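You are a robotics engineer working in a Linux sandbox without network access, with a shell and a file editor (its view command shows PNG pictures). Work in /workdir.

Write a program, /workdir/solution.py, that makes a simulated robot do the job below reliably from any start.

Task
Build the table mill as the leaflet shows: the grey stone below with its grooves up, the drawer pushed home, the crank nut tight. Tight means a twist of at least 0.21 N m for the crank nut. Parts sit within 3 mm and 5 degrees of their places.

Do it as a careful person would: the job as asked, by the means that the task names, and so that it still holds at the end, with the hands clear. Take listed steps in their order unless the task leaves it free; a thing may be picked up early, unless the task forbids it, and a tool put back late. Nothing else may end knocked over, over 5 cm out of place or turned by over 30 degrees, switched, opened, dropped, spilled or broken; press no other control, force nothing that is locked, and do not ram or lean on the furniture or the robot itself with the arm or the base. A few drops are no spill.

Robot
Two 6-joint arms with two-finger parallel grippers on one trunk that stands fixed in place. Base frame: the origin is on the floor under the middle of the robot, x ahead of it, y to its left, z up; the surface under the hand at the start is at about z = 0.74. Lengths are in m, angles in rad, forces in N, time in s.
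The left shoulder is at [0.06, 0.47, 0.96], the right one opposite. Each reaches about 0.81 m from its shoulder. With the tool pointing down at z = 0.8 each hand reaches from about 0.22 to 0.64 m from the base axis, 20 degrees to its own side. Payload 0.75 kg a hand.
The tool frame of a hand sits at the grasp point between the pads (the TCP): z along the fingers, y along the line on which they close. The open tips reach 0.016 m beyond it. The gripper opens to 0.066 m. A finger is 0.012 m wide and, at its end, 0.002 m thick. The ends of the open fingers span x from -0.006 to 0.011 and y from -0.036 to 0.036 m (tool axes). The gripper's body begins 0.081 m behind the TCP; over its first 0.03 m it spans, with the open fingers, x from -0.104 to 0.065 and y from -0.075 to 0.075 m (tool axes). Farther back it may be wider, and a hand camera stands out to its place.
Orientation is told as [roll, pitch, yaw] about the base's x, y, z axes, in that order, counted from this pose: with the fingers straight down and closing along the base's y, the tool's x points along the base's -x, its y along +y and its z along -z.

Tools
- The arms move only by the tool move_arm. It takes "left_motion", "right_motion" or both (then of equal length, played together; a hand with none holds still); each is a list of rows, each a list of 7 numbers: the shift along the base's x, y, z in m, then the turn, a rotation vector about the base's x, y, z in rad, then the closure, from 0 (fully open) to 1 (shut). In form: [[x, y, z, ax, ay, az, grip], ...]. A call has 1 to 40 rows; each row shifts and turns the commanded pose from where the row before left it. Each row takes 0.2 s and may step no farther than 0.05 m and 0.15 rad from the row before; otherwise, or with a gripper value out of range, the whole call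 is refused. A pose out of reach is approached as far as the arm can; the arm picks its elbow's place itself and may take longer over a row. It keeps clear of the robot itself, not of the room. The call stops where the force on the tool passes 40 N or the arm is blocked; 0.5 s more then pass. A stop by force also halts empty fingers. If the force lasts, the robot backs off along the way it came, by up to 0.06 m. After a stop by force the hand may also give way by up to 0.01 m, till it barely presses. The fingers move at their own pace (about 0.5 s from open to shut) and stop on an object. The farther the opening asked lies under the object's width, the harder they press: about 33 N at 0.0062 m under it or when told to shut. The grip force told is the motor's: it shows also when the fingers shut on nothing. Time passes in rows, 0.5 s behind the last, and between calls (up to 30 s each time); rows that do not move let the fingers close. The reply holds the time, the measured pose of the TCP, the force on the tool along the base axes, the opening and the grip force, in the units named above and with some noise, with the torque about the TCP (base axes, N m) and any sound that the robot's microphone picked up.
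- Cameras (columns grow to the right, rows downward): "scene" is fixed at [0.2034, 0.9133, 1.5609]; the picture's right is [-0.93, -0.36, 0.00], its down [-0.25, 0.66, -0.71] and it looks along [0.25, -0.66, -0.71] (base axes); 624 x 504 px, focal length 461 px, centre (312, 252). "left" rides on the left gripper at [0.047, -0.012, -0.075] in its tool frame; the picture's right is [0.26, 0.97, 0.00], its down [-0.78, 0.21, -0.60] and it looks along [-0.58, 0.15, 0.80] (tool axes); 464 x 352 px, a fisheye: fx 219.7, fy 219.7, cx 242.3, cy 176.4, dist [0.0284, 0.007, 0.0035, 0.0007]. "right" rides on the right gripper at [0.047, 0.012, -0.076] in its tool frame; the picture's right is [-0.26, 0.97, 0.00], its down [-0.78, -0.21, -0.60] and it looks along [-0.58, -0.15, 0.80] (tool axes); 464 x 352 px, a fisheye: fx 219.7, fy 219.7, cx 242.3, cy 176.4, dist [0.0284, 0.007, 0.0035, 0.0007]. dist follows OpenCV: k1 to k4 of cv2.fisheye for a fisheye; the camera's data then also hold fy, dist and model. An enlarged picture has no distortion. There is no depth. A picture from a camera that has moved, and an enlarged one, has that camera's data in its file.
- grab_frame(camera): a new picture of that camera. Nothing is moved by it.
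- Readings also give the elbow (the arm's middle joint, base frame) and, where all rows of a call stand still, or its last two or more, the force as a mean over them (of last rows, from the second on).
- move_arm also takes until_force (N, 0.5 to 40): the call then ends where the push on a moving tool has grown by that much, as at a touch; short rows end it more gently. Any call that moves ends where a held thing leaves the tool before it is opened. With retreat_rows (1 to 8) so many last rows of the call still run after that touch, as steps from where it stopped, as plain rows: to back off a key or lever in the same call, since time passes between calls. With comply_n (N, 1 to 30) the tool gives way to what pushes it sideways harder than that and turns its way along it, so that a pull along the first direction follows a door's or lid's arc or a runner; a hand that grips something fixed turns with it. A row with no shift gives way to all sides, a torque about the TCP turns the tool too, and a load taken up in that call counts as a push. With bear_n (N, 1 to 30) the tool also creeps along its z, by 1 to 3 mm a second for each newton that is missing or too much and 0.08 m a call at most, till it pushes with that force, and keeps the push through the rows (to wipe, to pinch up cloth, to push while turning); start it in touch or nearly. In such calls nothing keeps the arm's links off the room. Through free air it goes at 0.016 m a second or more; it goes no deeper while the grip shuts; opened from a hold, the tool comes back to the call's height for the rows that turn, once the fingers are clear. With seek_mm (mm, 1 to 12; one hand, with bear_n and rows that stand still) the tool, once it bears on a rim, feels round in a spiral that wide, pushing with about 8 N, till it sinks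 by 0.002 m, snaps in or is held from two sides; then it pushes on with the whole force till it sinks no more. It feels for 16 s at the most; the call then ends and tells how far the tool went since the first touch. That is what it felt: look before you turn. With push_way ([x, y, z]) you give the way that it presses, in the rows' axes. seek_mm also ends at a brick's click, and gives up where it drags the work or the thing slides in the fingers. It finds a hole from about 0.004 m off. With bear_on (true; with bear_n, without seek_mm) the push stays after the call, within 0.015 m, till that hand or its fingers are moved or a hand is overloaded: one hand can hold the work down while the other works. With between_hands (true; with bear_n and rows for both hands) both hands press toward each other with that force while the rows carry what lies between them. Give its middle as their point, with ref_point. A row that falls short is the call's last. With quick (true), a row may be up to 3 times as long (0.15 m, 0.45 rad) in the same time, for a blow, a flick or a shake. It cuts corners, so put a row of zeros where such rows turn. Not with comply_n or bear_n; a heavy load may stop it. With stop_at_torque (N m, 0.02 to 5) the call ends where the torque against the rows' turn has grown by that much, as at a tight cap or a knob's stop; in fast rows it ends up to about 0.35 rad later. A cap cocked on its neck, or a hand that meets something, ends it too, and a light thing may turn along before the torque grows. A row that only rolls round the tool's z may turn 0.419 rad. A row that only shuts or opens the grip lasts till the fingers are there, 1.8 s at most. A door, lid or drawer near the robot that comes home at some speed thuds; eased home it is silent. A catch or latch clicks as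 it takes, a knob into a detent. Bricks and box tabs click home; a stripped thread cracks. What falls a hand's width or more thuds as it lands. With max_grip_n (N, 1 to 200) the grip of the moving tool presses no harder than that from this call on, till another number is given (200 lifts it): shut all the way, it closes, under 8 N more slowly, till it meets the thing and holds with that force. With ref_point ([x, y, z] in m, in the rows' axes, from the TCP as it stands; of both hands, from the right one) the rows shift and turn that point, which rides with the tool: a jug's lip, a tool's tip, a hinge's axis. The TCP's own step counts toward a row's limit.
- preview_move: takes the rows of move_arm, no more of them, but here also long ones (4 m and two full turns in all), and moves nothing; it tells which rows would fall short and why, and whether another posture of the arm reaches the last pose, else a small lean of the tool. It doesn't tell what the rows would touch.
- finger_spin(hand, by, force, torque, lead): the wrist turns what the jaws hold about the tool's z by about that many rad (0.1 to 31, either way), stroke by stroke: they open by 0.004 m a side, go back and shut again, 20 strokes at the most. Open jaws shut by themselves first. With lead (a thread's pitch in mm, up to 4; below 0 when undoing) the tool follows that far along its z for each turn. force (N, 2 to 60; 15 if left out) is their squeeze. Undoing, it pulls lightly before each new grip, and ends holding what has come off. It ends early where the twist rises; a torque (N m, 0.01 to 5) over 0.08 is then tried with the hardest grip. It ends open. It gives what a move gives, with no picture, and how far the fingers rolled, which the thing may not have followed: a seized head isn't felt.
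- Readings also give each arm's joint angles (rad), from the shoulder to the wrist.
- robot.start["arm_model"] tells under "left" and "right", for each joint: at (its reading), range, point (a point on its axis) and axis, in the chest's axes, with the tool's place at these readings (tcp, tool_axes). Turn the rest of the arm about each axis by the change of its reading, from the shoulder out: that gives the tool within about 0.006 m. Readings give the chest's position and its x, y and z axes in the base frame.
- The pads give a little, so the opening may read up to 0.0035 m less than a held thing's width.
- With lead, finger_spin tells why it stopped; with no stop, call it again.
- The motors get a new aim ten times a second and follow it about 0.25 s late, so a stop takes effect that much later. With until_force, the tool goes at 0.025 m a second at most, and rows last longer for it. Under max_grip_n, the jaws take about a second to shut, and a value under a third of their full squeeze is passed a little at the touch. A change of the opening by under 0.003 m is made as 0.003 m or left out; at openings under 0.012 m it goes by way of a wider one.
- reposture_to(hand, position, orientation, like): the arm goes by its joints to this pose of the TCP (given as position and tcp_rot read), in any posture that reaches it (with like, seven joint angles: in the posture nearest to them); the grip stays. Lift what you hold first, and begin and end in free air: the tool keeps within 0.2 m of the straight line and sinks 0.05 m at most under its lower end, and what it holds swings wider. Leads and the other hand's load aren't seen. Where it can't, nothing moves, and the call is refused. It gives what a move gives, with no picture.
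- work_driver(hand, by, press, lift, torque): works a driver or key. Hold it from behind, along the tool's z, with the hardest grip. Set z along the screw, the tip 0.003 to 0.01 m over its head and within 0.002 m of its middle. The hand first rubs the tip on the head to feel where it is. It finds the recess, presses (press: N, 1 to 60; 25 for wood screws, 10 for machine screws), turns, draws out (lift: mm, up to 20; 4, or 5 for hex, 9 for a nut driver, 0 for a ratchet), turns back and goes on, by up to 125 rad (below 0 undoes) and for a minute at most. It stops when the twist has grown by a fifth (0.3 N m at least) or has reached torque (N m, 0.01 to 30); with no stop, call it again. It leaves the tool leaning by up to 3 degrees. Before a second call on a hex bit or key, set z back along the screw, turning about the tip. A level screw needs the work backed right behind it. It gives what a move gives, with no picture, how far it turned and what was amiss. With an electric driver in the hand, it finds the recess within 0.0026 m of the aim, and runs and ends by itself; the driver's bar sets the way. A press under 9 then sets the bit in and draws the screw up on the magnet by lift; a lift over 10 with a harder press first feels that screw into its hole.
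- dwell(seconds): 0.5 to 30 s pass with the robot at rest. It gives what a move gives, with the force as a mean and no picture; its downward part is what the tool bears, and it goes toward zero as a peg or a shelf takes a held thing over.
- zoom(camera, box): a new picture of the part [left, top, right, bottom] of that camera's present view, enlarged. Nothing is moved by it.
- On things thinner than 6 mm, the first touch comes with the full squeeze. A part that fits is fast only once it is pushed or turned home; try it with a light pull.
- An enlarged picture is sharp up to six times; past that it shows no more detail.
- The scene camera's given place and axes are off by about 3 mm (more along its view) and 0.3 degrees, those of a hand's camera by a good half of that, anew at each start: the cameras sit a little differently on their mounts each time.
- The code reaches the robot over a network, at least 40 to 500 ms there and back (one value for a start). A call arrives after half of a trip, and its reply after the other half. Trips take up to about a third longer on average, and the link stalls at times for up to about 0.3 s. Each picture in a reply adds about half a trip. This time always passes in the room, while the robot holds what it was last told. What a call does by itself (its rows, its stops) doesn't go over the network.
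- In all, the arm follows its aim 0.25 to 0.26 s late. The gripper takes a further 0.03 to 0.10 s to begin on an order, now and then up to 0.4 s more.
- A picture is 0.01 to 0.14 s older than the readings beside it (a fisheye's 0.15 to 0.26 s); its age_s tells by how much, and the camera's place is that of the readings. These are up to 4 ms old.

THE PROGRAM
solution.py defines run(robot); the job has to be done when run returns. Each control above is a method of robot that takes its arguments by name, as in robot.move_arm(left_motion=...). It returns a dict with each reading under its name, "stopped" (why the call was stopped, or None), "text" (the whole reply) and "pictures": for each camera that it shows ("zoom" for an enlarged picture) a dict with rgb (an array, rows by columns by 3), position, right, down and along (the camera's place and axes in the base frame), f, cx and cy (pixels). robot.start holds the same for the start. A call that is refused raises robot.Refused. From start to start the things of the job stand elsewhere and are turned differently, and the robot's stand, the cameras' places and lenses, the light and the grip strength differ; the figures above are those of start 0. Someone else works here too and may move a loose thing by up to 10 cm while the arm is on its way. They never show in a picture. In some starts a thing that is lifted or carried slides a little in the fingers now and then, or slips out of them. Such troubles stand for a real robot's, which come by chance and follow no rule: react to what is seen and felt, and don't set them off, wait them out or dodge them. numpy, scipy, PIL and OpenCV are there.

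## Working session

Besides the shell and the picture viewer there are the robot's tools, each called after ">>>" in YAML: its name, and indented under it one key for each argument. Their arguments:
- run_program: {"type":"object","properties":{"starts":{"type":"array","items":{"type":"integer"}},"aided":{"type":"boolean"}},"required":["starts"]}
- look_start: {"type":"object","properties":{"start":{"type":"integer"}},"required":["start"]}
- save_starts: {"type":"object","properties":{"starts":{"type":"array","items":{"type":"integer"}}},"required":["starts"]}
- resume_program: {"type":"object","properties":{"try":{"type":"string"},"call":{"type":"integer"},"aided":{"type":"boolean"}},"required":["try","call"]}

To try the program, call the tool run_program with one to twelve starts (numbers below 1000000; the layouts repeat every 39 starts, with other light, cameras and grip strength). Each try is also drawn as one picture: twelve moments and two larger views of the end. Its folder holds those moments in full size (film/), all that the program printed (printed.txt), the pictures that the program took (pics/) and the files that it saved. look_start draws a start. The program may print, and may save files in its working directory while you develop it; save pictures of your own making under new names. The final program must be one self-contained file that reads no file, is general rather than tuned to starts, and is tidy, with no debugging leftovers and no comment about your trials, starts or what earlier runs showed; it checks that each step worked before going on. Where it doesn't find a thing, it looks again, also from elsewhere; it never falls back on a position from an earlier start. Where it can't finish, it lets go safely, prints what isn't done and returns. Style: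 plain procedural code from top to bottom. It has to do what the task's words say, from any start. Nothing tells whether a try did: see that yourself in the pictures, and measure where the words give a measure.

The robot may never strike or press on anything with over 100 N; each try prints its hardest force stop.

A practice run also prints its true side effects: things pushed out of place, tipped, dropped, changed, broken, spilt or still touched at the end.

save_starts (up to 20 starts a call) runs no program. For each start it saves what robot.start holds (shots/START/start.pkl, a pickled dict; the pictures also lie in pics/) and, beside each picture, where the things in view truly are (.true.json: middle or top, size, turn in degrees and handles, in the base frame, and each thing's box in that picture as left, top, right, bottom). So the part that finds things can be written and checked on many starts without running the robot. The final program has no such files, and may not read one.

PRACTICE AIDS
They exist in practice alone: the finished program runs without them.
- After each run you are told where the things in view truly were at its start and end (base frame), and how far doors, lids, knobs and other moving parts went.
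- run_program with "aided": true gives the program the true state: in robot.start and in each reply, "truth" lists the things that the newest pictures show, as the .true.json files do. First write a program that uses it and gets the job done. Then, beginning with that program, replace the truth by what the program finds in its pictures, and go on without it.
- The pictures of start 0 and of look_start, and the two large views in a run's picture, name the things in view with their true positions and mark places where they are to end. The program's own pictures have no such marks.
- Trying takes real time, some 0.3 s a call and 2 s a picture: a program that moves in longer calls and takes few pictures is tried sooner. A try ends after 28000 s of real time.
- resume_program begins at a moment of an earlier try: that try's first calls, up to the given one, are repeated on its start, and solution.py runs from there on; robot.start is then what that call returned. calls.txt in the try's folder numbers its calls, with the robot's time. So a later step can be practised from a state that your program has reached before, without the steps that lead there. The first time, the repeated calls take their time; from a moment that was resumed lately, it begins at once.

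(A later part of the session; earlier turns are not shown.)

```bash
cd /workdir && cat src/60_plan.py
```

```text
# ---------------------------------------------------------------- room and reach

LEAST = np.array([-2.2, -1.2, 0.50, -2.6, 0.15, -2.95])
MOST = np.array([2.2, 1.19, 2.85, 2.6, 2.12, 2.95])
EASE = np.array([0.2, 0.1, 0.15, 0.3, 0.12, 0.15])      # how far from its limits a joint is at ease
BACK_OFF = 0.045


def tree(m):
    if 'tree' not in m:
        m['tree'] = cKDTree(dots(m, 0.375 * m['grain']))
    return m['tree']


def off_platform(points):
    """How far the points are from the robot's own platform, less the margin that the arms keep from it."""
    out = points[..., [0, 2]] - [0.18, 0.83]
    return norm(np.maximum(out, 0)) - 0.014


def gap(moving, fixed, most=0.012, floor=False):
    """The least distance, up to most, between two lists of bodies; with floor, also to table, mat and platform."""
    points = [apply(T, dots(m, m['grain'])) for m, T in moving]
    sizes = [np.full(len(p), 0.4 * m['grain'] - 0.5 * MM) for p, (m, _) in zip(points, moving)]
    centres = np.array([apply(T, m['centre']) for m, T in moving])
    radii = np.array([m['radius'] for m, _ in moving])
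    if floor:
        for p, size in zip(points, sizes):
            if p[:, 2].min() < MAT_TOP + most + size[0]:
                under = np.hypot(p[:, 2] - MAT_TOP, norm(beyond_mat(p)))
                most = min(most, np.minimum(under, p[:, 2] - TABLE_TOP).min() - size[0])
            most = min(most, off_platform(p).min())
    for m, T in fixed:
        near = np.nonzero(norm(centres - apply(T, m['centre'])) < radii + m['radius'] + most)[0]
        if len(near) and most > 0:
            p = (np.concatenate([points[i] for i in near]) - T[:3, 3]) @ T[:3, :3]
            size = np.concatenate([sizes[i] for i in near])
            close = (np.abs(p - m['centre']) - m['half']).max(1) < most + size
            if close.any():
                distance = tree(m).query(p[close], distance_upper_bound=most + size[close].max())[0]
                most = min(most, (distance - size[close]).min())
    return most


def fixed_bodies(*but):
    return all_but('mat', *but) + [(PEDESTAL, pose(arm['shoulder'])) for arm in ARM.values()]


def strain(hand, T):
    """How awkward it is for the arm to hold each pose; infinite where it can't."""
    q = joints_for(hand, T)
    room = np.minimum(q - LEAST, MOST - q)
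    cost = 5 * np.exp(-np.abs(room) / EASE).sum(-1) + 0.1 * q[..., 3] ** 2 + 0.02 * q[..., 5] ** 2
    return np.where((room > 0).all(-1), cost, np.inf)


def cheapest(costs, check, tries):
    """The option with the least sum of its cost and of what check(index) adds, which is dear to ask.
    check returns a cost and a result; so does this. After setbacks the choice is varied by RIG['whim']."""
    ranks = costs + RIG['whim'] * np.random.default_rng(round(10 * RIG['whim'])).random(costs.shape)
    least, best = np.inf, (np.inf, None)
    for i in np.argsort(ranks, axis=None)[:tries]:
        if ranks.flat[i] >= least - 0.15:
            break
        more, result = check(*np.unravel_index(i, costs.shape))
        if ranks.flat[i] + more < least:
            least, best = ranks.flat[i] + more, (costs.flat[i] + more, result)
    return best


def tightness(distance):
    return 6 * np.exp(-distance / (2.5 * MM)) if distance > 1.2 * MM else np.inf


# ---------------------------------------------------------------- grasps

def twins(name):
    """The turns that leave a part looking the same."""
    fold = FOLD[kind(name)]
    return np.array([pose(R=rot_z(2 * np.pi * k / fold)) for k in range(fold)])


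def jaw_range(points, side, half):
    """How far in and out one finger can go from this half opening, and how far up it it first touches."""
    x, y, up = points[:, 0] / MM, side * points[:, 1] / MM, 16 - points[:, 2] / MM
    on = (up > 0) & (up < 97) & (x > np.maximum(-1.6 - 0.365 * up, -28)) & (x < np.minimum(8.5 + 0.22 * up, 29))
    inner, outer = y[on] - np.minimum(0.1 * up[on], 6), y[on] - np.minimum(1 + 0.47 * up[on], 27)
    within = outer < half
    if not within.any():
        return np.inf, 0, 0
    first = np.where(within, inner, -np.inf).argmax()
    return inner[first], outer[~within].min(initial=33), up[on][first]


def grasps(name):
    """The ways to hold a part: the tool's pose in the part's frame, the width, the opening, and a cost."""
    m = MESH[kind(name)]
    if 'grasps' in m:
        return m['grasps']
    found = []
    for centre, heading_, width, depth, cost in PINCHES[kind(name)]:
        centre = np.array(centre) * MM
        points = tree(m).data[norm(tree(m).data - centre) < 0.105]
        y = rot_z(heading_ * DEG)[:, 0]
        for angle in np.arange(-180, 180, 7.5) * DEG:
            for closing in (y, -y):
                z = rot(y * angle) @ -UP
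                G = pose(centre, np.c_[np.cross(closing, z), closing, z]) @ pose([-2.5 * MM, 0, (depth - 16) * MM])
                local = apply(inv(G), points)
                (a, a_out, a_up), (b, b_out, b_up) = [jaw_range(local, side, width / 2 + 3) for side in (1, -1)]
                spare = min(a_out - a, b_out - b)
                if abs(a + b - width) > 3.5 or max(a_up, b_up) > 26 or spare < 3.5:
                    continue
                G = G @ pose([0, (a - b) / 2 * MM, 0])
                opening = (a + b + 2 * min(0.55 * spare if spare < 12 else spare, 7)) * MM
                if gap(hand_bodies(G, opening)[4:], [(m, np.eye(4))]) > 4 * MM:
                    found.append((G, (a + b) * MM, opening, cost + 4 * np.exp(-spare / 3)))
    m['grasps'] = dict(zip(('G', 'width', 'opening', 'cost'), map(np.array, zip(*found))))
    return m['grasps']


def tilt_cost(name, T):
    heavy = kind(name) in ('bed', 'runner', 'case')
    return (3.0 if heavy else 1.0) * np.arccos(np.clip(-T[..., 2, 2], -1, 1)) ** 2


def over_floor(T):
    """Whether the hand, roughly, stays off the table and the platform at each pose."""
    corners = np.array([(x, side * y, z) for x, y, z in ((3, 2, 16), (65, 24, -70), (-105, 23, -81), (0, 76, -81))
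                        for side in (-1, 1)]) * MM
    points = np.swapaxes(T[..., :3, :3] @ corners.T + T[..., :3, 3:], -1, -2)
    return np.minimum(points[..., 2] - TABLE_TOP, off_platform(points)).min(-1) > 1 * MM


def hold_costs(hand, name, T, rise):
    """The cost of holding the part with the tool at each pose, and that much higher."""
    cost = np.maximum(strain(hand, T), strain(hand, shifted(T, rise * UP))) + tilt_cost(name, T)
    return np.where(over_floor(T), cost, np.inf)


def way_out(hand, T, opening, part, others):
    """The best way for the open hand to leave T or come to it: a cost for its narrowness, and the shift."""
    fore = link_bodies(hand, joints_for(hand, T))[1:]
    here = gap(hand_bodies(T, opening) + fore, others, floor=True)
    best = np.inf, None
    for away in (unit(UP - T[:3, 2]), UP, -T[:3, 2]):
        cost = tightness(here) + 0.3 * strain(hand, shifted(T, away * BACK_OFF))
        least, near = here, 2.5 * MM
        for share in (0.15, 0.4, 0.7, 1):
            if cost < best[0] - 0.2:
                bodies = hand_bodies(shifted(T, away * share * BACK_OFF), opening)
                least, near = gap(bodies, others, least, True), gap(bodies, [part], near)
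                cost = (tightness(least) + tightness(near + 1 * MM) - tightness(3.5 * MM)
                        + 0.3 * strain(hand, shifted(T, away * BACK_OFF)))
        if cost < best[0] - 0.2 and gap(bodies, [part]) > 5 * MM:
            best = cost, away * BACK_OFF
    return best


def hold_of(hand):
    return ARM[hand]['in_hand'], ARM[hand]['width']


def plan_setting(hand, name, seats, rise, hold=None):
    """How the hand can lower the part from that high onto one of the seats, and leave.
    hold: the part's pose in the hand and its width there, if not the present ones."""
    in_hand, width = hold or hold_of(hand)
    T = seats @ inv(in_hand)
    others = fixed_bodies(name)

    def check(k):
        part = MESH[kind(name)], seats[k]
        for spare in (0.011, 0.007, 0.004):
            opening = np.clip(width + spare, 0.0125, FULL_OPENING)
            if gap(hand_bodies(T[k], opening)[:4], others, 3 * MM) == 3 * MM:
                break
        cost, away = way_out(hand, T[k], opening, part, others)
        if cost < np.inf:
            cost += tightness(min(gap(hand_bodies(shifted(T[k], share * rise * UP), width), others)
                                  for share in (0.3, 0.65, 1))) / 2
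        return cost, dict(seat=seats[k], opening=opening, away=away)

    return cheapest(hold_costs(hand, name, T, rise), check, 8)


def finishing(name, seats, rise):
    """For each hand and grasp, the cost of setting the part on a seat: a lower bound, and a way to ask exactly."""
    g = grasps(name)
    bound = {hand: hold_costs(hand, name, seats[:, None] @ g['G'], rise).min(0) + g['cost'] for hand in ARM}
    known = {}

    def exactly(hand, i):
        if (hand, i) not in known:
            known[hand, i] = plan_setting(hand, name, seats, rise, (inv(g['G'][i]), g['width'][i]))[0] + g['cost'][i]
        return known[hand, i]

    return bound, exactly


def plan_taking(hand, name, i, at, others):
    """How the hand can take the part, which lies at that pose, with grasp i."""
    g = grasps(name)
    T = at @ twins(name) @ g['G'][i]

    def check(k):
        cost, away = way_out(hand, T[k], g['opening'][i], (MESH[kind(name)], at), others)
        return cost, dict(hand=hand, G=inv(at) @ T[k], width=g['width'][i], opening=g['opening'][i], away=away)

    return cheapest(hold_costs(hand, name, T, 0.04), check, 10)


def taking_bounds(hand, name, at):
    """Lower bounds of plan_taking's cost for poses of the part (first axes) and grasps (last axis)."""
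    T = at[..., None, None, :, :] @ (twins(name)[:, None] @ grasps(name)['G'])
    return hold_costs(hand, name, T, 0.04).min(-2)


def plan_direct(name, at, finish, tries=60):
    """The best way to take the part so that the same hand can set it in its place."""
    bound, exactly = finish
    hands, others = list(ARM), fixed_bodies(name)
    costs = np.array([taking_bounds(hand, name, at) + bound[hand] for hand in hands])

    def check(h, i):
        cost, taking = plan_taking(hands[h], name, i, at, others)
        return cost + (exactly(hands[h], i) if taking else 0) - costs[h, i], taking

    return cheapest(costs, check, tries)


def plan_handover(giver, name, finish, hold):
    """Where in the air the other hand can take the part over so that it can then set it in its place."""
    (bound, exactly), (in_hand, width) = finish, hold
    taker, g, m = OTHER[giver], grasps(name), MESH[kind(name)]
    useful = [i for i in np.argsort(bound[taker])[:70] if bound[taker][i] < bound[taker].min() + 3]
    if not useful:
        return np.inf, None
    side, opening = 1 if giver == 'left' else -1, min(width + 0.012, FULL_OPENING)
    tools = np.array([pose([x, side * y, z], rot_z(side * az * DEG) @ rot_y(-tilt * DEG) @ TOOL_DOWN @ rot_z(roll * DEG))
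                      for x, y, z in ((0.30, 0.04, 1.0), (0.36, 0.06, 1.04)) for az in (-110, -85, -60, -35)
                      for tilt in (15, 40, 65) for roll in range(0, 360, 45)])
    giving = strain(giver, tools) + 0.5 * np.array([lean(T @ in_hand) for T in tools]) ** 2
    holds = (twins(name)[::2 if FOLD[kind(name)] == ROUND else 1, None] @ g['G'][useful]).reshape(-1, 4, 4)
    which = np.tile(useful, len(holds) // len(useful))
    own = hand_bodies(inv(in_hand), opening)
    backs = np.array([[0, 0, -20], [0, 0, -95], [-75, 0, -100], [0, 60, -95], [0, -60, -95]]) * MM
    apart = norm((holds[:, None, :3, :3] @ backs[..., None])[..., None, :, 0] + holds[:, None, None, :3, 3]
                 - apply(inv(in_hand), backs)).min((1, 2))
    crowding = np.where(apart > 0.04, 8 * np.exp(-apart / 0.04), np.inf)
    costs = giving[:, None] + strain(taker, (tools @ in_hand)[:, None] @ holds) + bound[taker][which] + crowding
    others, between = fixed_bodies(name), {}

    def check(t, k):
        i, at = which[k], tools[t] @ in_hand
        if k not in between:
            between[k] = min(gap(hand_bodies(holds[k] @ pose([0, 0, -back]), g['opening'][i]), own, 0.04)
                             for back in (0, 0.02))
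        if between[k] < 0.012 or exactly(taker, i) == np.inf:
            return np.inf, None
        T = at @ holds[k]
        first = hand_bodies(tools[t], opening) + link_bodies(giver, joints_for(giver, tools[t]))[1:]
        second = hand_bodies(T, g['opening'][i]) + link_bodies(taker, joints_for(taker, T))[1:]
        if gap(first + second + [(m, at)], others, 0.04, True) < 0.035:
            return np.inf, None
        coming, away = way_out(taker, T, g['opening'][i], (m, at), first)
        leaving, back = way_out(giver, tools[t], opening, (m, at), second)
        cost = coming + leaving + exactly(taker, i) - bound[taker][i] + 8 * np.exp(-between[k] / 0.012)
        return cost, dict(tool=tools[t], opening=opening, away=back,
                          taking=dict(hand=taker, G=holds[k], width=g['width'][i], opening=g['opening'][i], away=away))

    costs[costs > np.partition(costs, 2, axis=0)[2]] = np.inf
    return cheapest(costs, check, 300)


def leg_stands():
    """The holes in which a leg can stand: those of the rack, then those of the base."""
    return np.array([PLACE['rack'] @ pose([0, 0.075 - 0.05 * k, 0]) for k in range(4)]
                    + [PLACE['base'] @ pose(np.array([x, y, 45]) * MM) for x, y in LEG_HOLES])


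def free_spots(name, reach):
    """Spots on the mat with that much room round them, and a cost for the want of more."""
    spots = grid(apply(PLACE['mat'], [-0.07, -0.1, 0]), 0.42, 0.03)
    rim = np.array([R[:, 0] for R in QUARTERS]) * reach * 0.8
    spots = spots[norm(beyond_mat(spots[:, None] + rim)).max(1) == 0]
    taken = cKDTree(np.concatenate([apply(T, dots(body, 8 * MM)) for body, T in fixed_bodies(name)])[:, :2])
    room = taken.query(spots[:, :2])[0] - reach
    return spots[room > 0.005], 3 * np.exp(-room[room > 0.005] / 0.015)


def free_places(name):
    """Where the part can be put down upright (turns, places), and a cost for the want of room there."""
    m = MESH[kind(name)]
    if kind(name) in ('leg', 'spindle'):
        filled = [T[:3, 3] for body, T in all_but(name) if body is m]
        holes = leg_stands() if kind(name) == 'leg' else [PLACE['block']]
        holes = [T for T in holes if all(norm(T[:3, 3] - p) > 0.01 for p in filled)]
        return np.array(holes).reshape(-1, 4, 4) @ twins(name)[:, None], 0
    spots, crowding = free_spots(name, norm(m['V'][:, :2] - m['mass_centre'][:2]).max())
    return np.array([laid(m, rot_z(yaw * DEG), spots) for yaw in range(0, 360, 30)]), crowding


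def plan_staging(hand, name, finish, hold):
    """Where the hand can put the part down so that it can be taken anew and set in its place."""
    (seats, crowding), in_hand = free_places(name), hold[0]
    if not seats.size:
        return np.inf, None
    setting = hold_costs(hand, name, seats @ inv(in_hand), 0.04) + crowding
    best = np.argsort(setting, axis=0)[:2]
    seats = np.take_along_axis(seats, best[..., None, None], 0).reshape(-1, 4, 4)
    setting = np.take_along_axis(setting, best, 0).ravel()
    bounds = np.array([min((taking_bounds(h, name, seat) + finish[0][h]).min() for h in ARM) if cost < 8 else np.inf
                       for seat, cost in zip(seats, setting)])

    def check(k):
        cost, plan = plan_setting(hand, name, seats[k:k + 1], 0.04, hold)
        if plan:
            cost += plan_direct(name, seats[k], finish, 20)[0] - bounds[k]
        return cost - hold_costs(hand, name, seats[k] @ inv(in_hand), 0.04), plan

    return cheapest(setting + bounds, check, 6)


def plan_passing(hand, name, finish, hold=None):
    """The better of handing the part over and of putting it down for a new grasp."""
    hold = hold or hold_of(hand)
    cost, plan = plan_handover(hand, name, finish, hold)
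    if cost > 8:
        staged, staging = plan_staging(hand, name, finish, hold)
        if staged < cost:
            return staged, staging
    return cost, plan


def plan_fetching(name, seats, rise):
    """How to take the part from where it lies: for one hand's work if that is easy enough, else to pass it on."""
    finish = finishing(name, seats, rise)
    best = plan_direct(name, PLACE[name], finish)
    if best[0] < 9:
        return best
    hands, others, g = list(ARM), fixed_bodies(name), grasps(name)
    costs = np.array([taking_bounds(hand, name, PLACE[name]) + g['cost'] for hand in hands])
    costs += 0.8 * np.random.default_rng(0).random(costs.shape)
    asked = 0
    for h, i in zip(*np.unravel_index(np.argsort(costs, axis=None)[:80], costs.shape)):
        if costs[h, i] + 4 > best[0] or asked >= (5 if best[1] else 12):
            break
        cost, taking = plan_taking(hands[h], name, i, PLACE[name], others)
        if cost + 4 < best[0]:
            cost += g['cost'][i] + plan_passing(hands[h], name, finish, (inv(taking['G']), taking['width']))[0] + 1
            asked += 1
            if cost < best[0]:
                best = cost, taking
    return best


# ---------------------------------------------------------------- ways through the air

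def load_bodies(hand, q):
    """What of the arm can run into things, with the part that it holds."""
    arm = ARM[hand]
    T = tool_pose(hand, q)
    held = [(MESH[kind(arm['held'])], T @ arm['in_hand'])] if arm['held'] else []
    return hand_bodies(T, arm['width']) + link_bodies(hand, q)[1:] + held


def plan_way(hand, goal):
    """Postures through which the arm gets to the goal clear of everything; None if none are found."""
    start = ARM[hand]['q']
    others = fixed_bodies(ARM[hand]['held']) + arm_bodies(OTHER[hand])
    ends = [(q, gap(load_bodies(hand, q), others, 0.03, True)) for q in (start, goal)]

    def clear(a, b):
        shares = np.linspace(0, 1, int(stretch(hand, a, b) / 0.015) + 2)[1:]
        for share in np.random.default_rng(0).permutation(shares):
            q = a + share * (b - a)
            need = min(0.028, *[0.8 * room - 1 * MM + 0.25 * stretch(hand, q, end) for end, room in ends])
            if need > 0 and gap(load_bodies(hand, q), others, need, True) < need:
                return False
        return True

    def drawn_back(q, up, back):
        T = chain(hand, q)[0]
        for pull in np.arange(back, back + 0.2, 0.02):
            drawn = solve(hand, T[:3, 3] + up * UP - pull * rot_z(q[0])[:, 0], T[:3, :3])
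            if drawn[2] > min(q[2], 0.7):
                break
        return np.clip(drawn, np.minimum(LEAST, q), np.maximum(MOST, q))

    if clear(start, goal):
        return [goal]
    shifts = [(up, back) for up in (0, 0.03, 0.07, 0.12, 0.18, 0.25) for back in (0, 0.06, 0.14)]
    rng = np.random.default_rng(0)
    for attempt in range(3):
        sides = []
        for end in (start, goal):
            vias = [drawn_back(end, *s) + attempt * rng.normal(size=6) * [0.15, 0.05, 0.05, 0.1, 0.1, 0.2]
                    for s in shifts]
            sides.append([q for q in vias if q[2] > 0.4 and clear(end, q)])
        pairs = sorted(((a, b) for a in sides[0] for b in sides[1]),
                       key=lambda p: stretch(hand, start, p[0]) + stretch(hand, *p) + stretch(hand, p[1], goal))
        for a, b in pairs:
            if clear(a, b):
                return [a, b, goal]
    return None


def posed_bodies(hand, poses, width):
    """The bodies of the hand and forearm at each of the poses."""
    return [body for T in poses for body in hand_bodies(T, width) + link_bodies(hand, joints_for(hand, T))]


def plan_lookout(hand, points, busy, sight, steep=0.45):
    """A pose, well clear of the busy bodies, from which the hand's camera sees the points from across that sight,
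    looking down about so steeply (the sine)."""
    target, arm = points.mean(0), ARM[hand]
    turns = np.array([rot_z(az * DEG) @ rot_y(-tilt * DEG) @ TOOL_DOWN @ rot_z(roll * DEG) for az in range(-150, 151, 15)
                      for tilt in (0, 15, 30, 50) for roll in (0, 90, 180, 270)])
    looks = turns @ [-0.68, 0, 0.73]
    distances = np.array([0.22, 0.28, 0.35, 0.45])[:, None]
    T = np.tile(np.eye(4), (len(distances), len(turns), 1, 1))
    T[..., :3, :3] = turns
    T[..., :3, 3] = target - distances[..., None] * looks - turns @ arm['mount'][:3, 3]
    costs = (strain(hand, T) + 5 * distances + 2 * (looks @ sight) ** 2 + 4 * (looks[:, 2] + steep) ** 2
             + 0.3 * norm(joints_for(hand, T) - arm['q']))
    costs[T[..., 2, 3] < MAT_TOP + 0.09] = np.inf
    others = fixed_bodies() + busy

    def check(d, k):
        bodies = posed_bodies(hand, [T[d, k]], FULL_OPENING)
        if gap(bodies[:6] + bodies[7:], others, 0.05, True) < 0.05:
            return np.inf, None
        unseen = hidden(apply(T[d, k], arm['mount'][:3, 3]), points, others).mean()
        return 4 * unseen + hidden(RIG['scene']['T'][:3, 3], points, bodies).mean(), T[d, k]

    return cheapest(costs, check, 150)[1]
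```

```bash
cd /workdir && cat src/70_act.py src/75_finish.py
```

```text
# ---------------------------------------------------------------- taking and setting down

TIPS = np.array([2.5, 0, 10]) * MM      # between the fingertips, in the tool's frame
SHUT = 1.2 * MM                         # fingers that read less hold nothing
HOVER = 1.0 * MM                        # how far over its seat a part is let go


def home(hand):
    side = 1 if hand == 'left' else -1
    return pose([0.1, 0.17 * side, 1.13], rot_z(-1.4 * side) @ TOOL_DOWN)


def travel(hand, T):
    """Takes the tool to T through free air."""
    vias, other = plan_way(hand, joints_for(hand, T)), OTHER[hand]
    if vias is None and not ARM[other]['held'] and norm(miss(other, home(other))[:3]) > 0.05:
        pass_through(other, plan_way(other, joints_for(other, home(other))))
        vias = plan_way(hand, joints_for(hand, T))
    pass_through(hand, vias)


def pass_through(hand, vias):
    if vias is None:
        raise Setback(f'there is no clear way for the {hand} arm')
    at, path = ARM[hand]['q'], []
    for q in vias:
        shares = np.linspace(0, 1, int(stretch(hand, at, q) / (0.022 if ARM[hand]['held'] else 0.03)) + 3)[1:]
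        path += [at + (q - at) * s * s * (3 - 2 * s) for s in shares]
        at = q
    follow(hand, path, 1)


def make_room(hand, busy):
    """Gets the idle hand out of the way of the busy bodies."""
    if gap(arm_bodies(hand), busy, 0.045) < 0.045:
        travel(hand, home(hand))


def sees(hand, points, busy, sight):
    """Whether the hand's camera has a good view of the points from where it is, and from across that sight."""
    T = lens_of(hand)['T']
    look = points.mean(0) - T[:3, 3]
    covered = hidden(T[:3, 3], points, fixed_bodies() + busy + hand_bodies(tool_pose(hand), FULL_OPENING, False))
    return unit(look) @ T[:3, 2] > 0.85 and norm(look) < 0.42 and abs(unit(look) @ sight) < 0.75 and covered.mean() < 0.3


def stand_by(hand, busy, points, sight):
    """Takes the idle hand, if it can, to where it sees the points and is clear of the busy bodies."""
    if not sees(hand, points, busy, sight):
        T = plan_lookout(hand, points, busy + arm_bodies(OTHER[hand]), sight)
        vias = None if T is None else plan_way(hand, joints_for(hand, T))
        if vias:
            ARM[hand]['grip'] = 0.0
            pass_through(hand, vias)


def check_hold(hand, cameras=(), scale=1.0):
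    """Sees how the part sits in the hand. It can shift between the fingers, and swivel about their closing line."""
    name, T = ARM[hand]['held'], tool_pose(hand)
    if ARM[hand]['width'] < SHUT:
        raise Setback(f'the {kind(name)} has slipped out of the {hand} hand')
    tips = apply(T, TIPS)
    prior = np.kron(np.eye(2), T[:3, :3]) @ spread_of([2 * MM, 1 * MM, 2 * MM], [0.025, 0.05, 0.03])
    swivels = [twist(np.r_[0, 0, 0, angle * T[:3, 1]], tips) for angle in (-1.2, -0.8, -0.4, 0.4, 0.8, 1.2)]
    if not measure(name, views(name, hand, cameras), scale * prior, tips, motions=swivels):
        raise Setback(f'the {kind(name)} is not to be made out in the {hand} hand')


def has_moved(T, before):
    way = difference(T, before)
    return norm(way[:3]) > 0.01 or norm(way[3:]) > 0.2


def reach_round(name, taking, prior):
    """Brings the open hand from nearby round the part, guided by its camera."""
    hand, away, planned = taking['hand'], taking['away'], PLACE[name]
    for cameras, share in ((['scene'], 0.4), ([], 0)):
        confirm(name, views(name, hand, cameras), prior * (1 if cameras else 0.5))
        if has_moved(PLACE[name], planned):
            raise Setback(f'the {kind(name)} has moved')
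        T = PLACE[name] @ taking['G']
        if share:
            settle(hand, shifted(T, 0.9 * away), 3 * MM, TIPS, 3, 0.016)
            left = slide(hand, shifted(T, share * away), 0.015, point=TIPS)
        else:
            settle(hand, shifted(T, 0.35 * away), 1.8 * MM, TIPS, 3, 0.035)
            left = slide(hand, T, 0.007, point=TIPS, askew=0.05)
        if left > 3.5 * MM:
            raise Setback(f'the {hand} hand met something on its way to the {kind(name)}')
    settle(hand, T, 1.2 * MM, TIPS, 3, 0.05)


def back_away(hand, opening, away):
    """Opens the fingers and draws them clear."""
    T = tool_pose(hand)
    set_opening(hand, opening)
    slide(hand, shifted(T, 0.3 * away), 0.007, point=TIPS, askew=0.06)
    slide(hand, shifted(T, away), 0.018, point=TIPS, askew=0.06)


def close_on(name, taking, prior):
    """Takes hold of the part, from the mat or from the other hand."""
    hand, arm, giver = taking['hand'], ARM[taking['hand']], holder(name)
    arm['grip'] = float(max(0, 1 - taking['opening'] / FULL_OPENING))
    near = shifted(PLACE[name] @ taking['G'], taking['away'])
    travel(hand, near)
    try:
        reach_round(name, taking, prior)
        in_hand = inv(tool_pose(hand)) @ PLACE[name]
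        set_opening(hand, 0)
        if abs(arm['width'] - taking['width'] + 1.5 * MM) > 4 * MM or arm['width'] < SHUT:
            raise Setback(f'the {hand} hand missed the {kind(name)}')
    except Setback:
        back_away(hand, taking['opening'], taking['away'] * np.clip(norm(miss(hand, near)[:3]) / BACK_OFF, 0.2, 1))
        raise
    in_hand[1, 3] = inv(taking['G'])[1, 3]
    if giver:
        ARM[giver]['held'] = None
    arm.update(held=name, in_hand=in_hand)
    carry_along(hand)


def lift(hand, height):
    point = ARM[hand]['in_hand'][:3, 3] if ARM[hand]['held'] else TIPS
    return slide(hand, shifted(tool_pose(hand), height * UP), 0.012, 20, point, 0.06)


def take(name, taking, rise):
    hand, T = taking['hand'], PLACE[name] @ taking['G']
    make_room(OTHER[hand], posed_bodies(hand, [T, shifted(T, taking['away'])], taking['opening']))
    close_on(name, taking, lying_prior(name, PLACE[name]))
    lift(hand, rise)
    check_hold(hand, ['scene'])


def hand_over(giver, plan):
    name, taker, planned = ARM[giver]['held'], OTHER[giver], ARM[giver]['in_hand']
    part = MESH[kind(name)], plan['tool'] @ planned
    make_room(taker, posed_bodies(giver, [plan['tool']], FULL_OPENING) + [part])
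    travel(giver, plan['tool'])
    settle(giver, plan['tool'], 4 * MM, tries=2, askew=0.04)
    check_hold(giver, ['scene'])
    if not has_moved(ARM[giver]['in_hand'], planned):
        close_on(name, plan['taking'], spread_of(2.5 * MM, 0.025))
        relax(giver)
        back_away(giver, plan['opening'], plan['away'])
        check_hold(taker, [giver])


def set_down(hand, plan, clear, entry, aside=0):
    """Lowers the held part onto its seat. From clear upward it is free of everything; at entry its fit begins, so
    far aside of the seat. Leaves it in the hand if it has slid there so that the plan no longer holds."""
    arm, name, seat, planned = ARM[hand], ARM[hand]['held'], plan['seat'], ARM[hand]['in_hand']
    m, cameras = MESH[kind(name)], [OTHER[hand], 'scene']

    def tool_at(height, shift=0):
        return shifted(seat, height * UP + shift) @ inv(arm['in_hand'])

    def foot():
        return arm['in_hand'][:3, 3]

    busy = posed_bodies(hand, [tool_at(0), tool_at(clear + 0.03), shifted(tool_at(0), plan['away'])], plan['opening'])
    make_room(OTHER[hand], busy)
    travel(hand, tool_at(clear + 0.03))
    stand_by(OTHER[hand], busy, apply(shifted(seat, entry * UP), dots(m, 0.012)),
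             unit(apply(seat, m['centre']) - apply(tool_at(0), arm['mount'][:3, 3])))
    check_hold(hand, cameras)
    if has_moved(arm['in_hand'], planned):
        return
    settle(hand, tool_at(clear + 0.022), 2.5 * MM, foot(), 4, 0.014)
    slide(hand, tool_at(entry + 12 * MM), 0.01, point=foot())
    bias = np.zeros(3)
    for attempt in range(7):
        check_hold(hand, cameras, 0.5)
        lead = aside + bias + rot_z(2.4 * attempt)[:, 0] * (attempt > 2) * 1.3 * MM
        settle(hand, tool_at(entry + 9 * MM, lead), 2 * MM, foot(), 3, 0.025)
        slide(hand, tool_at(entry + 3 * MM, lead), 0.004, point=foot(), askew=0.05)
        settle(hand, tool_at(entry + 2 * MM, lead), 1.0 * MM, foot(), 4, 0.05)
        slide(hand, tool_at(HOVER, bias), 0.005, 5, foot(), 0.08)
        check_hold(hand, cameras)
        off = difference(PLACE[name], seat)[:3]
        if off[2] < max(entry - 6 * MM, 3.2 * MM):
            break
        bias = np.clip(0.7 * bias - 0.5 * (off - aside) * [1, 1, 0], -1.5 * MM, 1.5 * MM)
        relax(hand)
        slide(hand, tool_at(entry + 14 * MM, aside), 0.008, 10, foot())
    else:
        raise Setback(f'the {kind(name)} does not go onto its seat')
    for _ in range(2):
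        off = difference(PLACE[name], seat)
        if norm(off[:2]) > 1.1 * MM or off[2] > 3 * MM or norm(off[3:]) > 0.04:
            settle(hand, tool_at(HOVER), 0.6 * MM, foot(), 3, 0.03)
            check_hold(hand, cameras, 0.5)
    relax(hand, np.eye(6)[0])
    arm['held'] = None
    PLACE[name][2, 3] = seat[2, 3]
    back_away(hand, plan['opening'], plan['away'])
    confirm(name, views(name, hand, cameras), spread_of([2 * MM, 2 * MM, 2 * MM], 0.025))


def put_away(hand):
    """Lowers what the hand holds onto a free spot of the mat, however it lies in the fingers, and lets go."""
    arm, name = ARM[hand], ARM[hand]['held']
    m, R = MESH[kind(name)], PLACE[name][:3, :3]
    spots, crowding = free_spots(name, m['radius'] + 0.01)
    seats = np.array([laid(m, rot_z(yaw * DEG) @ lie, spots) for lie in rests(name) + [R] for yaw in range(0, 360, 30)])
    costs = hold_costs(hand, name, seats @ inv(arm['in_hand']), 0.05) + crowding + 2 * (1 - seats[..., 2, 2])

    def check(i, k):
        return plan_setting(hand, name, seats[i, k:k + 1], 0.05)

    plan = cheapest(costs, check, 40)[1]
    if plan is None:
        raise Setback(f'there is no place to put the {kind(name)} down')
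    T = plan['seat'] @ inv(arm['in_hand'])
    travel(hand, shifted(T, 0.06 * UP))
    slide(hand, shifted(T, -0.02 * UP), 0.006, 3, TIPS)
    relax(hand)
    arm['held'] = None
    back_away(hand, plan['opening'], plan['away'])


# ---------------------------------------------------------------- the drawer and the nut

TIGHT = 0.30        # the twist that is put on the nut, N m; the task asks for 0.21
SWEEP = 44          # of one stroke on the nut, degrees
PAST_NUT = 0.038    # the opening at which the fingers swing back round the nut


def on_base(place, yaw=0):
    return PLACE['base'] @ pose(np.array(place) * MM, rot_z(yaw * DEG))


def push_drawer():
    """Pushes the drawer home with the fingertips on either side of its knob."""
    opening, ahead = 0.026, PLACE['base'][:3, 0]
    front = apply(PLACE['drawer'], np.array([-25.2, 0, 20]) * MM)
    way = (on_base(DRAWER_HOME) - PLACE['drawer'])[:3, 3] @ ahead
    hands, others = list(ARM), fixed_bodies('drawer')
    turns = [PLACE['base'][:3, :3] @ rot_y(-tilt * DEG) @ TOOL_DOWN @ rot_z(roll) for tilt in (24, 32, 40, 48, 56)
             for roll in (0, np.pi)]
    corners = [max(np.array([[-1.6, 0, 16], [8.5, 0, 16]]) * MM, key=lambda p: R @ p @ ahead) for R in turns]
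    tools = np.array([pose(front - R @ p, R) for R, p in zip(turns, corners)])
    stages = [shifted(tools, along * ahead + up * UP) for along, up in ((-0.015, 0.025), (-0.012, 0), (way, 0))]

    def check(h, k):
        return tightness(min(gap(hand_bodies(T[k], opening), others, floor=True) for T in stages)), (hands[h], k)

    plan = cheapest(np.array([np.max([strain(hand, T) for T in stages], 0) for hand in hands]), check, 16)[1]
    if plan is None:
        raise Setback('no hand can get at the drawer to push it')
    hand, k = plan
    make_room(OTHER[hand], posed_bodies(hand, [T[k] for T in stages], opening))
    ARM[hand]['grip'] = 1 - opening / FULL_OPENING
    travel(hand, stages[0][k])
    calibrate(snap(hand))
    settle(hand, stages[1][k], 2 * MM, corners[k], 4)
    slide(hand, shifted(tools[k], -0.004 * ahead), 0.008, point=corners[k])
    if way > 0.012:
        slide(hand, shifted(tools[k], (way - 0.008) * ahead), 0.008, 5, corners[k], 0.1)
    left = slide(hand, shifted(tools[k], (way + 0.006) * ahead), 0.003, 2, corners[k], 0.1)
    PLACE['drawer'] = shifted(PLACE['drawer'], np.clip(way + 0.006 - left, 0, way) * ahead)
    slide(hand, shifted(tool_pose(hand), -0.035 * ahead + 0.015 * UP), 0.015, point=corners[k], askew=0.1)
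    check_base()
    confirm('drawer', views('drawer', hand, [OTHER[hand], 'scene']), spread_of([4 * MM, 1 * MM, 0.5 * MM], 0.01))


def plan_strokes():
    """The hand, and its grasp on the nut, that can swing clockwise round the stud through a whole stroke."""
    hands, others, steps = list(ARM), fixed_bodies('nut'), range(SWEEP // 4 + 1)
    holds = np.array([[pose(14.5 * MM * UP, rot_z(-az * DEG) @ rot_y(-tilt * DEG) @ TOOL_DOWN @ rot_z(roll))
                       @ pose([-2.5 * MM, 0, -12 * MM]) for tilt in range(14, 39, 3) for roll in (0, np.pi)]
                      for az in range(0, 360, 4)])
    tools, known = on_base(NUT_HOME) @ holds, {}

    def room(k, i):
        if (k, i) not in known:
            known[k, i] = gap(hand_bodies(tools[k, i], PAST_NUT), others)
        return known[k, i]

    def check(h, k, i):
        cost = 2 * tightness(min(room((k + step) % len(holds), i) for step in steps) - 1 * MM)
        if cost == np.inf:
            return cost, None
        more, away = way_out(hands[h], tools[k, i], PAST_NUT, (MESH['nut'], on_base(NUT_HOME)), others)
        return cost + more, (hands[h], holds[k, i], away)

    each = np.array([hold_costs(hand, 'nut', tools, 0.008) for hand in hands])
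    plan = cheapest(np.max([np.roll(each, -step, 1) for step in steps], 0), check, 2000)[1]
    if plan is None:
        raise Setback('no hand has room to turn the nut')
    return plan


def tighten():
    """Runs the nut down its thread with a light grip, stroke by stroke, then turns it tight with a firm one."""
    hand, G, away = plan_strokes()
    arm, point = ARM[hand], inv(G)[:3, 3]
    bias = {0: np.zeros(6), SWEEP: np.zeros(6)}     # by how much the joints fall short at the ends of a stroke

    def height():
        return (PLACE['nut'] - on_base(NUT_HOME))[2, 3]

    def tool_at(angle):
        return shifted(on_base(NUT_HOME, -angle), height() * UP) @ G

    def swing(end):
        start = -rotvec((tool_pose(hand) @ inv(tool_at(0)))[:3, :3])[2] / DEG
        shares = np.linspace(0, 1, 9)[1:]
        with suppress(Slip):
            follow(hand, [joints_for(hand, tool_at(start + s * (end - start))) + s * bias[end] for s in shares], 2)
            bias[end] += 0.6 * (joints_for(hand, tool_at(end)) - arm['q'])

    def twist_felt():
        return (arm['wrench'][3:] + np.cross((tool_pose(hand) - PLACE['nut'])[:3, 3], arm['wrench'][:3]))[2]

    def look():
        check_base()
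        turns = [twist(np.r_[0, 0, 0, angle * UP], middle('nut')) for angle in (-0.35, 0.35)]
        if not measure('nut', views('nut', hand), spread_of([0.6 * MM, 0.6 * MM, 1 * MM], [0, 0, 0.25]),
                       motions=turns):
            raise Setback('the nut is not to be made out on its stud')

    PLACE['nut'] = pose(PLACE['nut'][:3, 3], rot_z(heading(PLACE['nut'][:3, 0])))
    busy = posed_bodies(hand, [tool_at(0), tool_at(SWEEP), shifted(tool_at(0), away)], PAST_NUT)
    make_room(OTHER[hand], busy)
    arm['grip'] = 1 - PAST_NUT / FULL_OPENING
    travel(hand, shifted(tool_at(0), away))
    try:
        look()
        for share in (0.9, 0.4):
            settle(hand, shifted(tool_at(0), share * away), 2.5 * MM, point, 3)
        look()
        slide(hand, tool_at(0), 0.007, point=point)
        settle(hand, tool_at(0), 1.2 * MM, point, 3)
        friction, spare = [], 10
        for stroke in range(120):
            set_opening(hand, 0, max_grip_n=6)
            swing(SWEEP)
            friction.append(twist_felt())
            set_opening(hand, PAST_NUT)
            swing(0)
            if stroke % 4 == 0:
                look()
            spare -= height() < 2 * MM
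            if spare == 0:
                break
        else:
            raise Setback('the nut does not run down its thread')
        for stroke in range(8):
            look()
            settle(hand, tool_at(0), 1.2 * MM, point, 3)
            set_opening(hand, 0, max_grip_n=200)
            twists = [0.0]
            for angle in range(4, SWEEP + 1, 4):
                follow(hand, np.linspace(arm['q'], joints_for(hand, tool_at(angle)), 3)[1:], 2)
                twists.append(twist_felt() - np.percentile(friction, 25))
                if np.mean(twists[-2:]) > TIGHT:
                    break
            set_opening(hand, PAST_NUT)
            swing(0)
            if np.mean(twists[-2:]) > TIGHT:
                return
        raise Setback('the nut does not get tight')
    finally:
        set_opening(hand, PAST_NUT, max_grip_n=200)
        back_away(hand, PAST_NUT, away)
```

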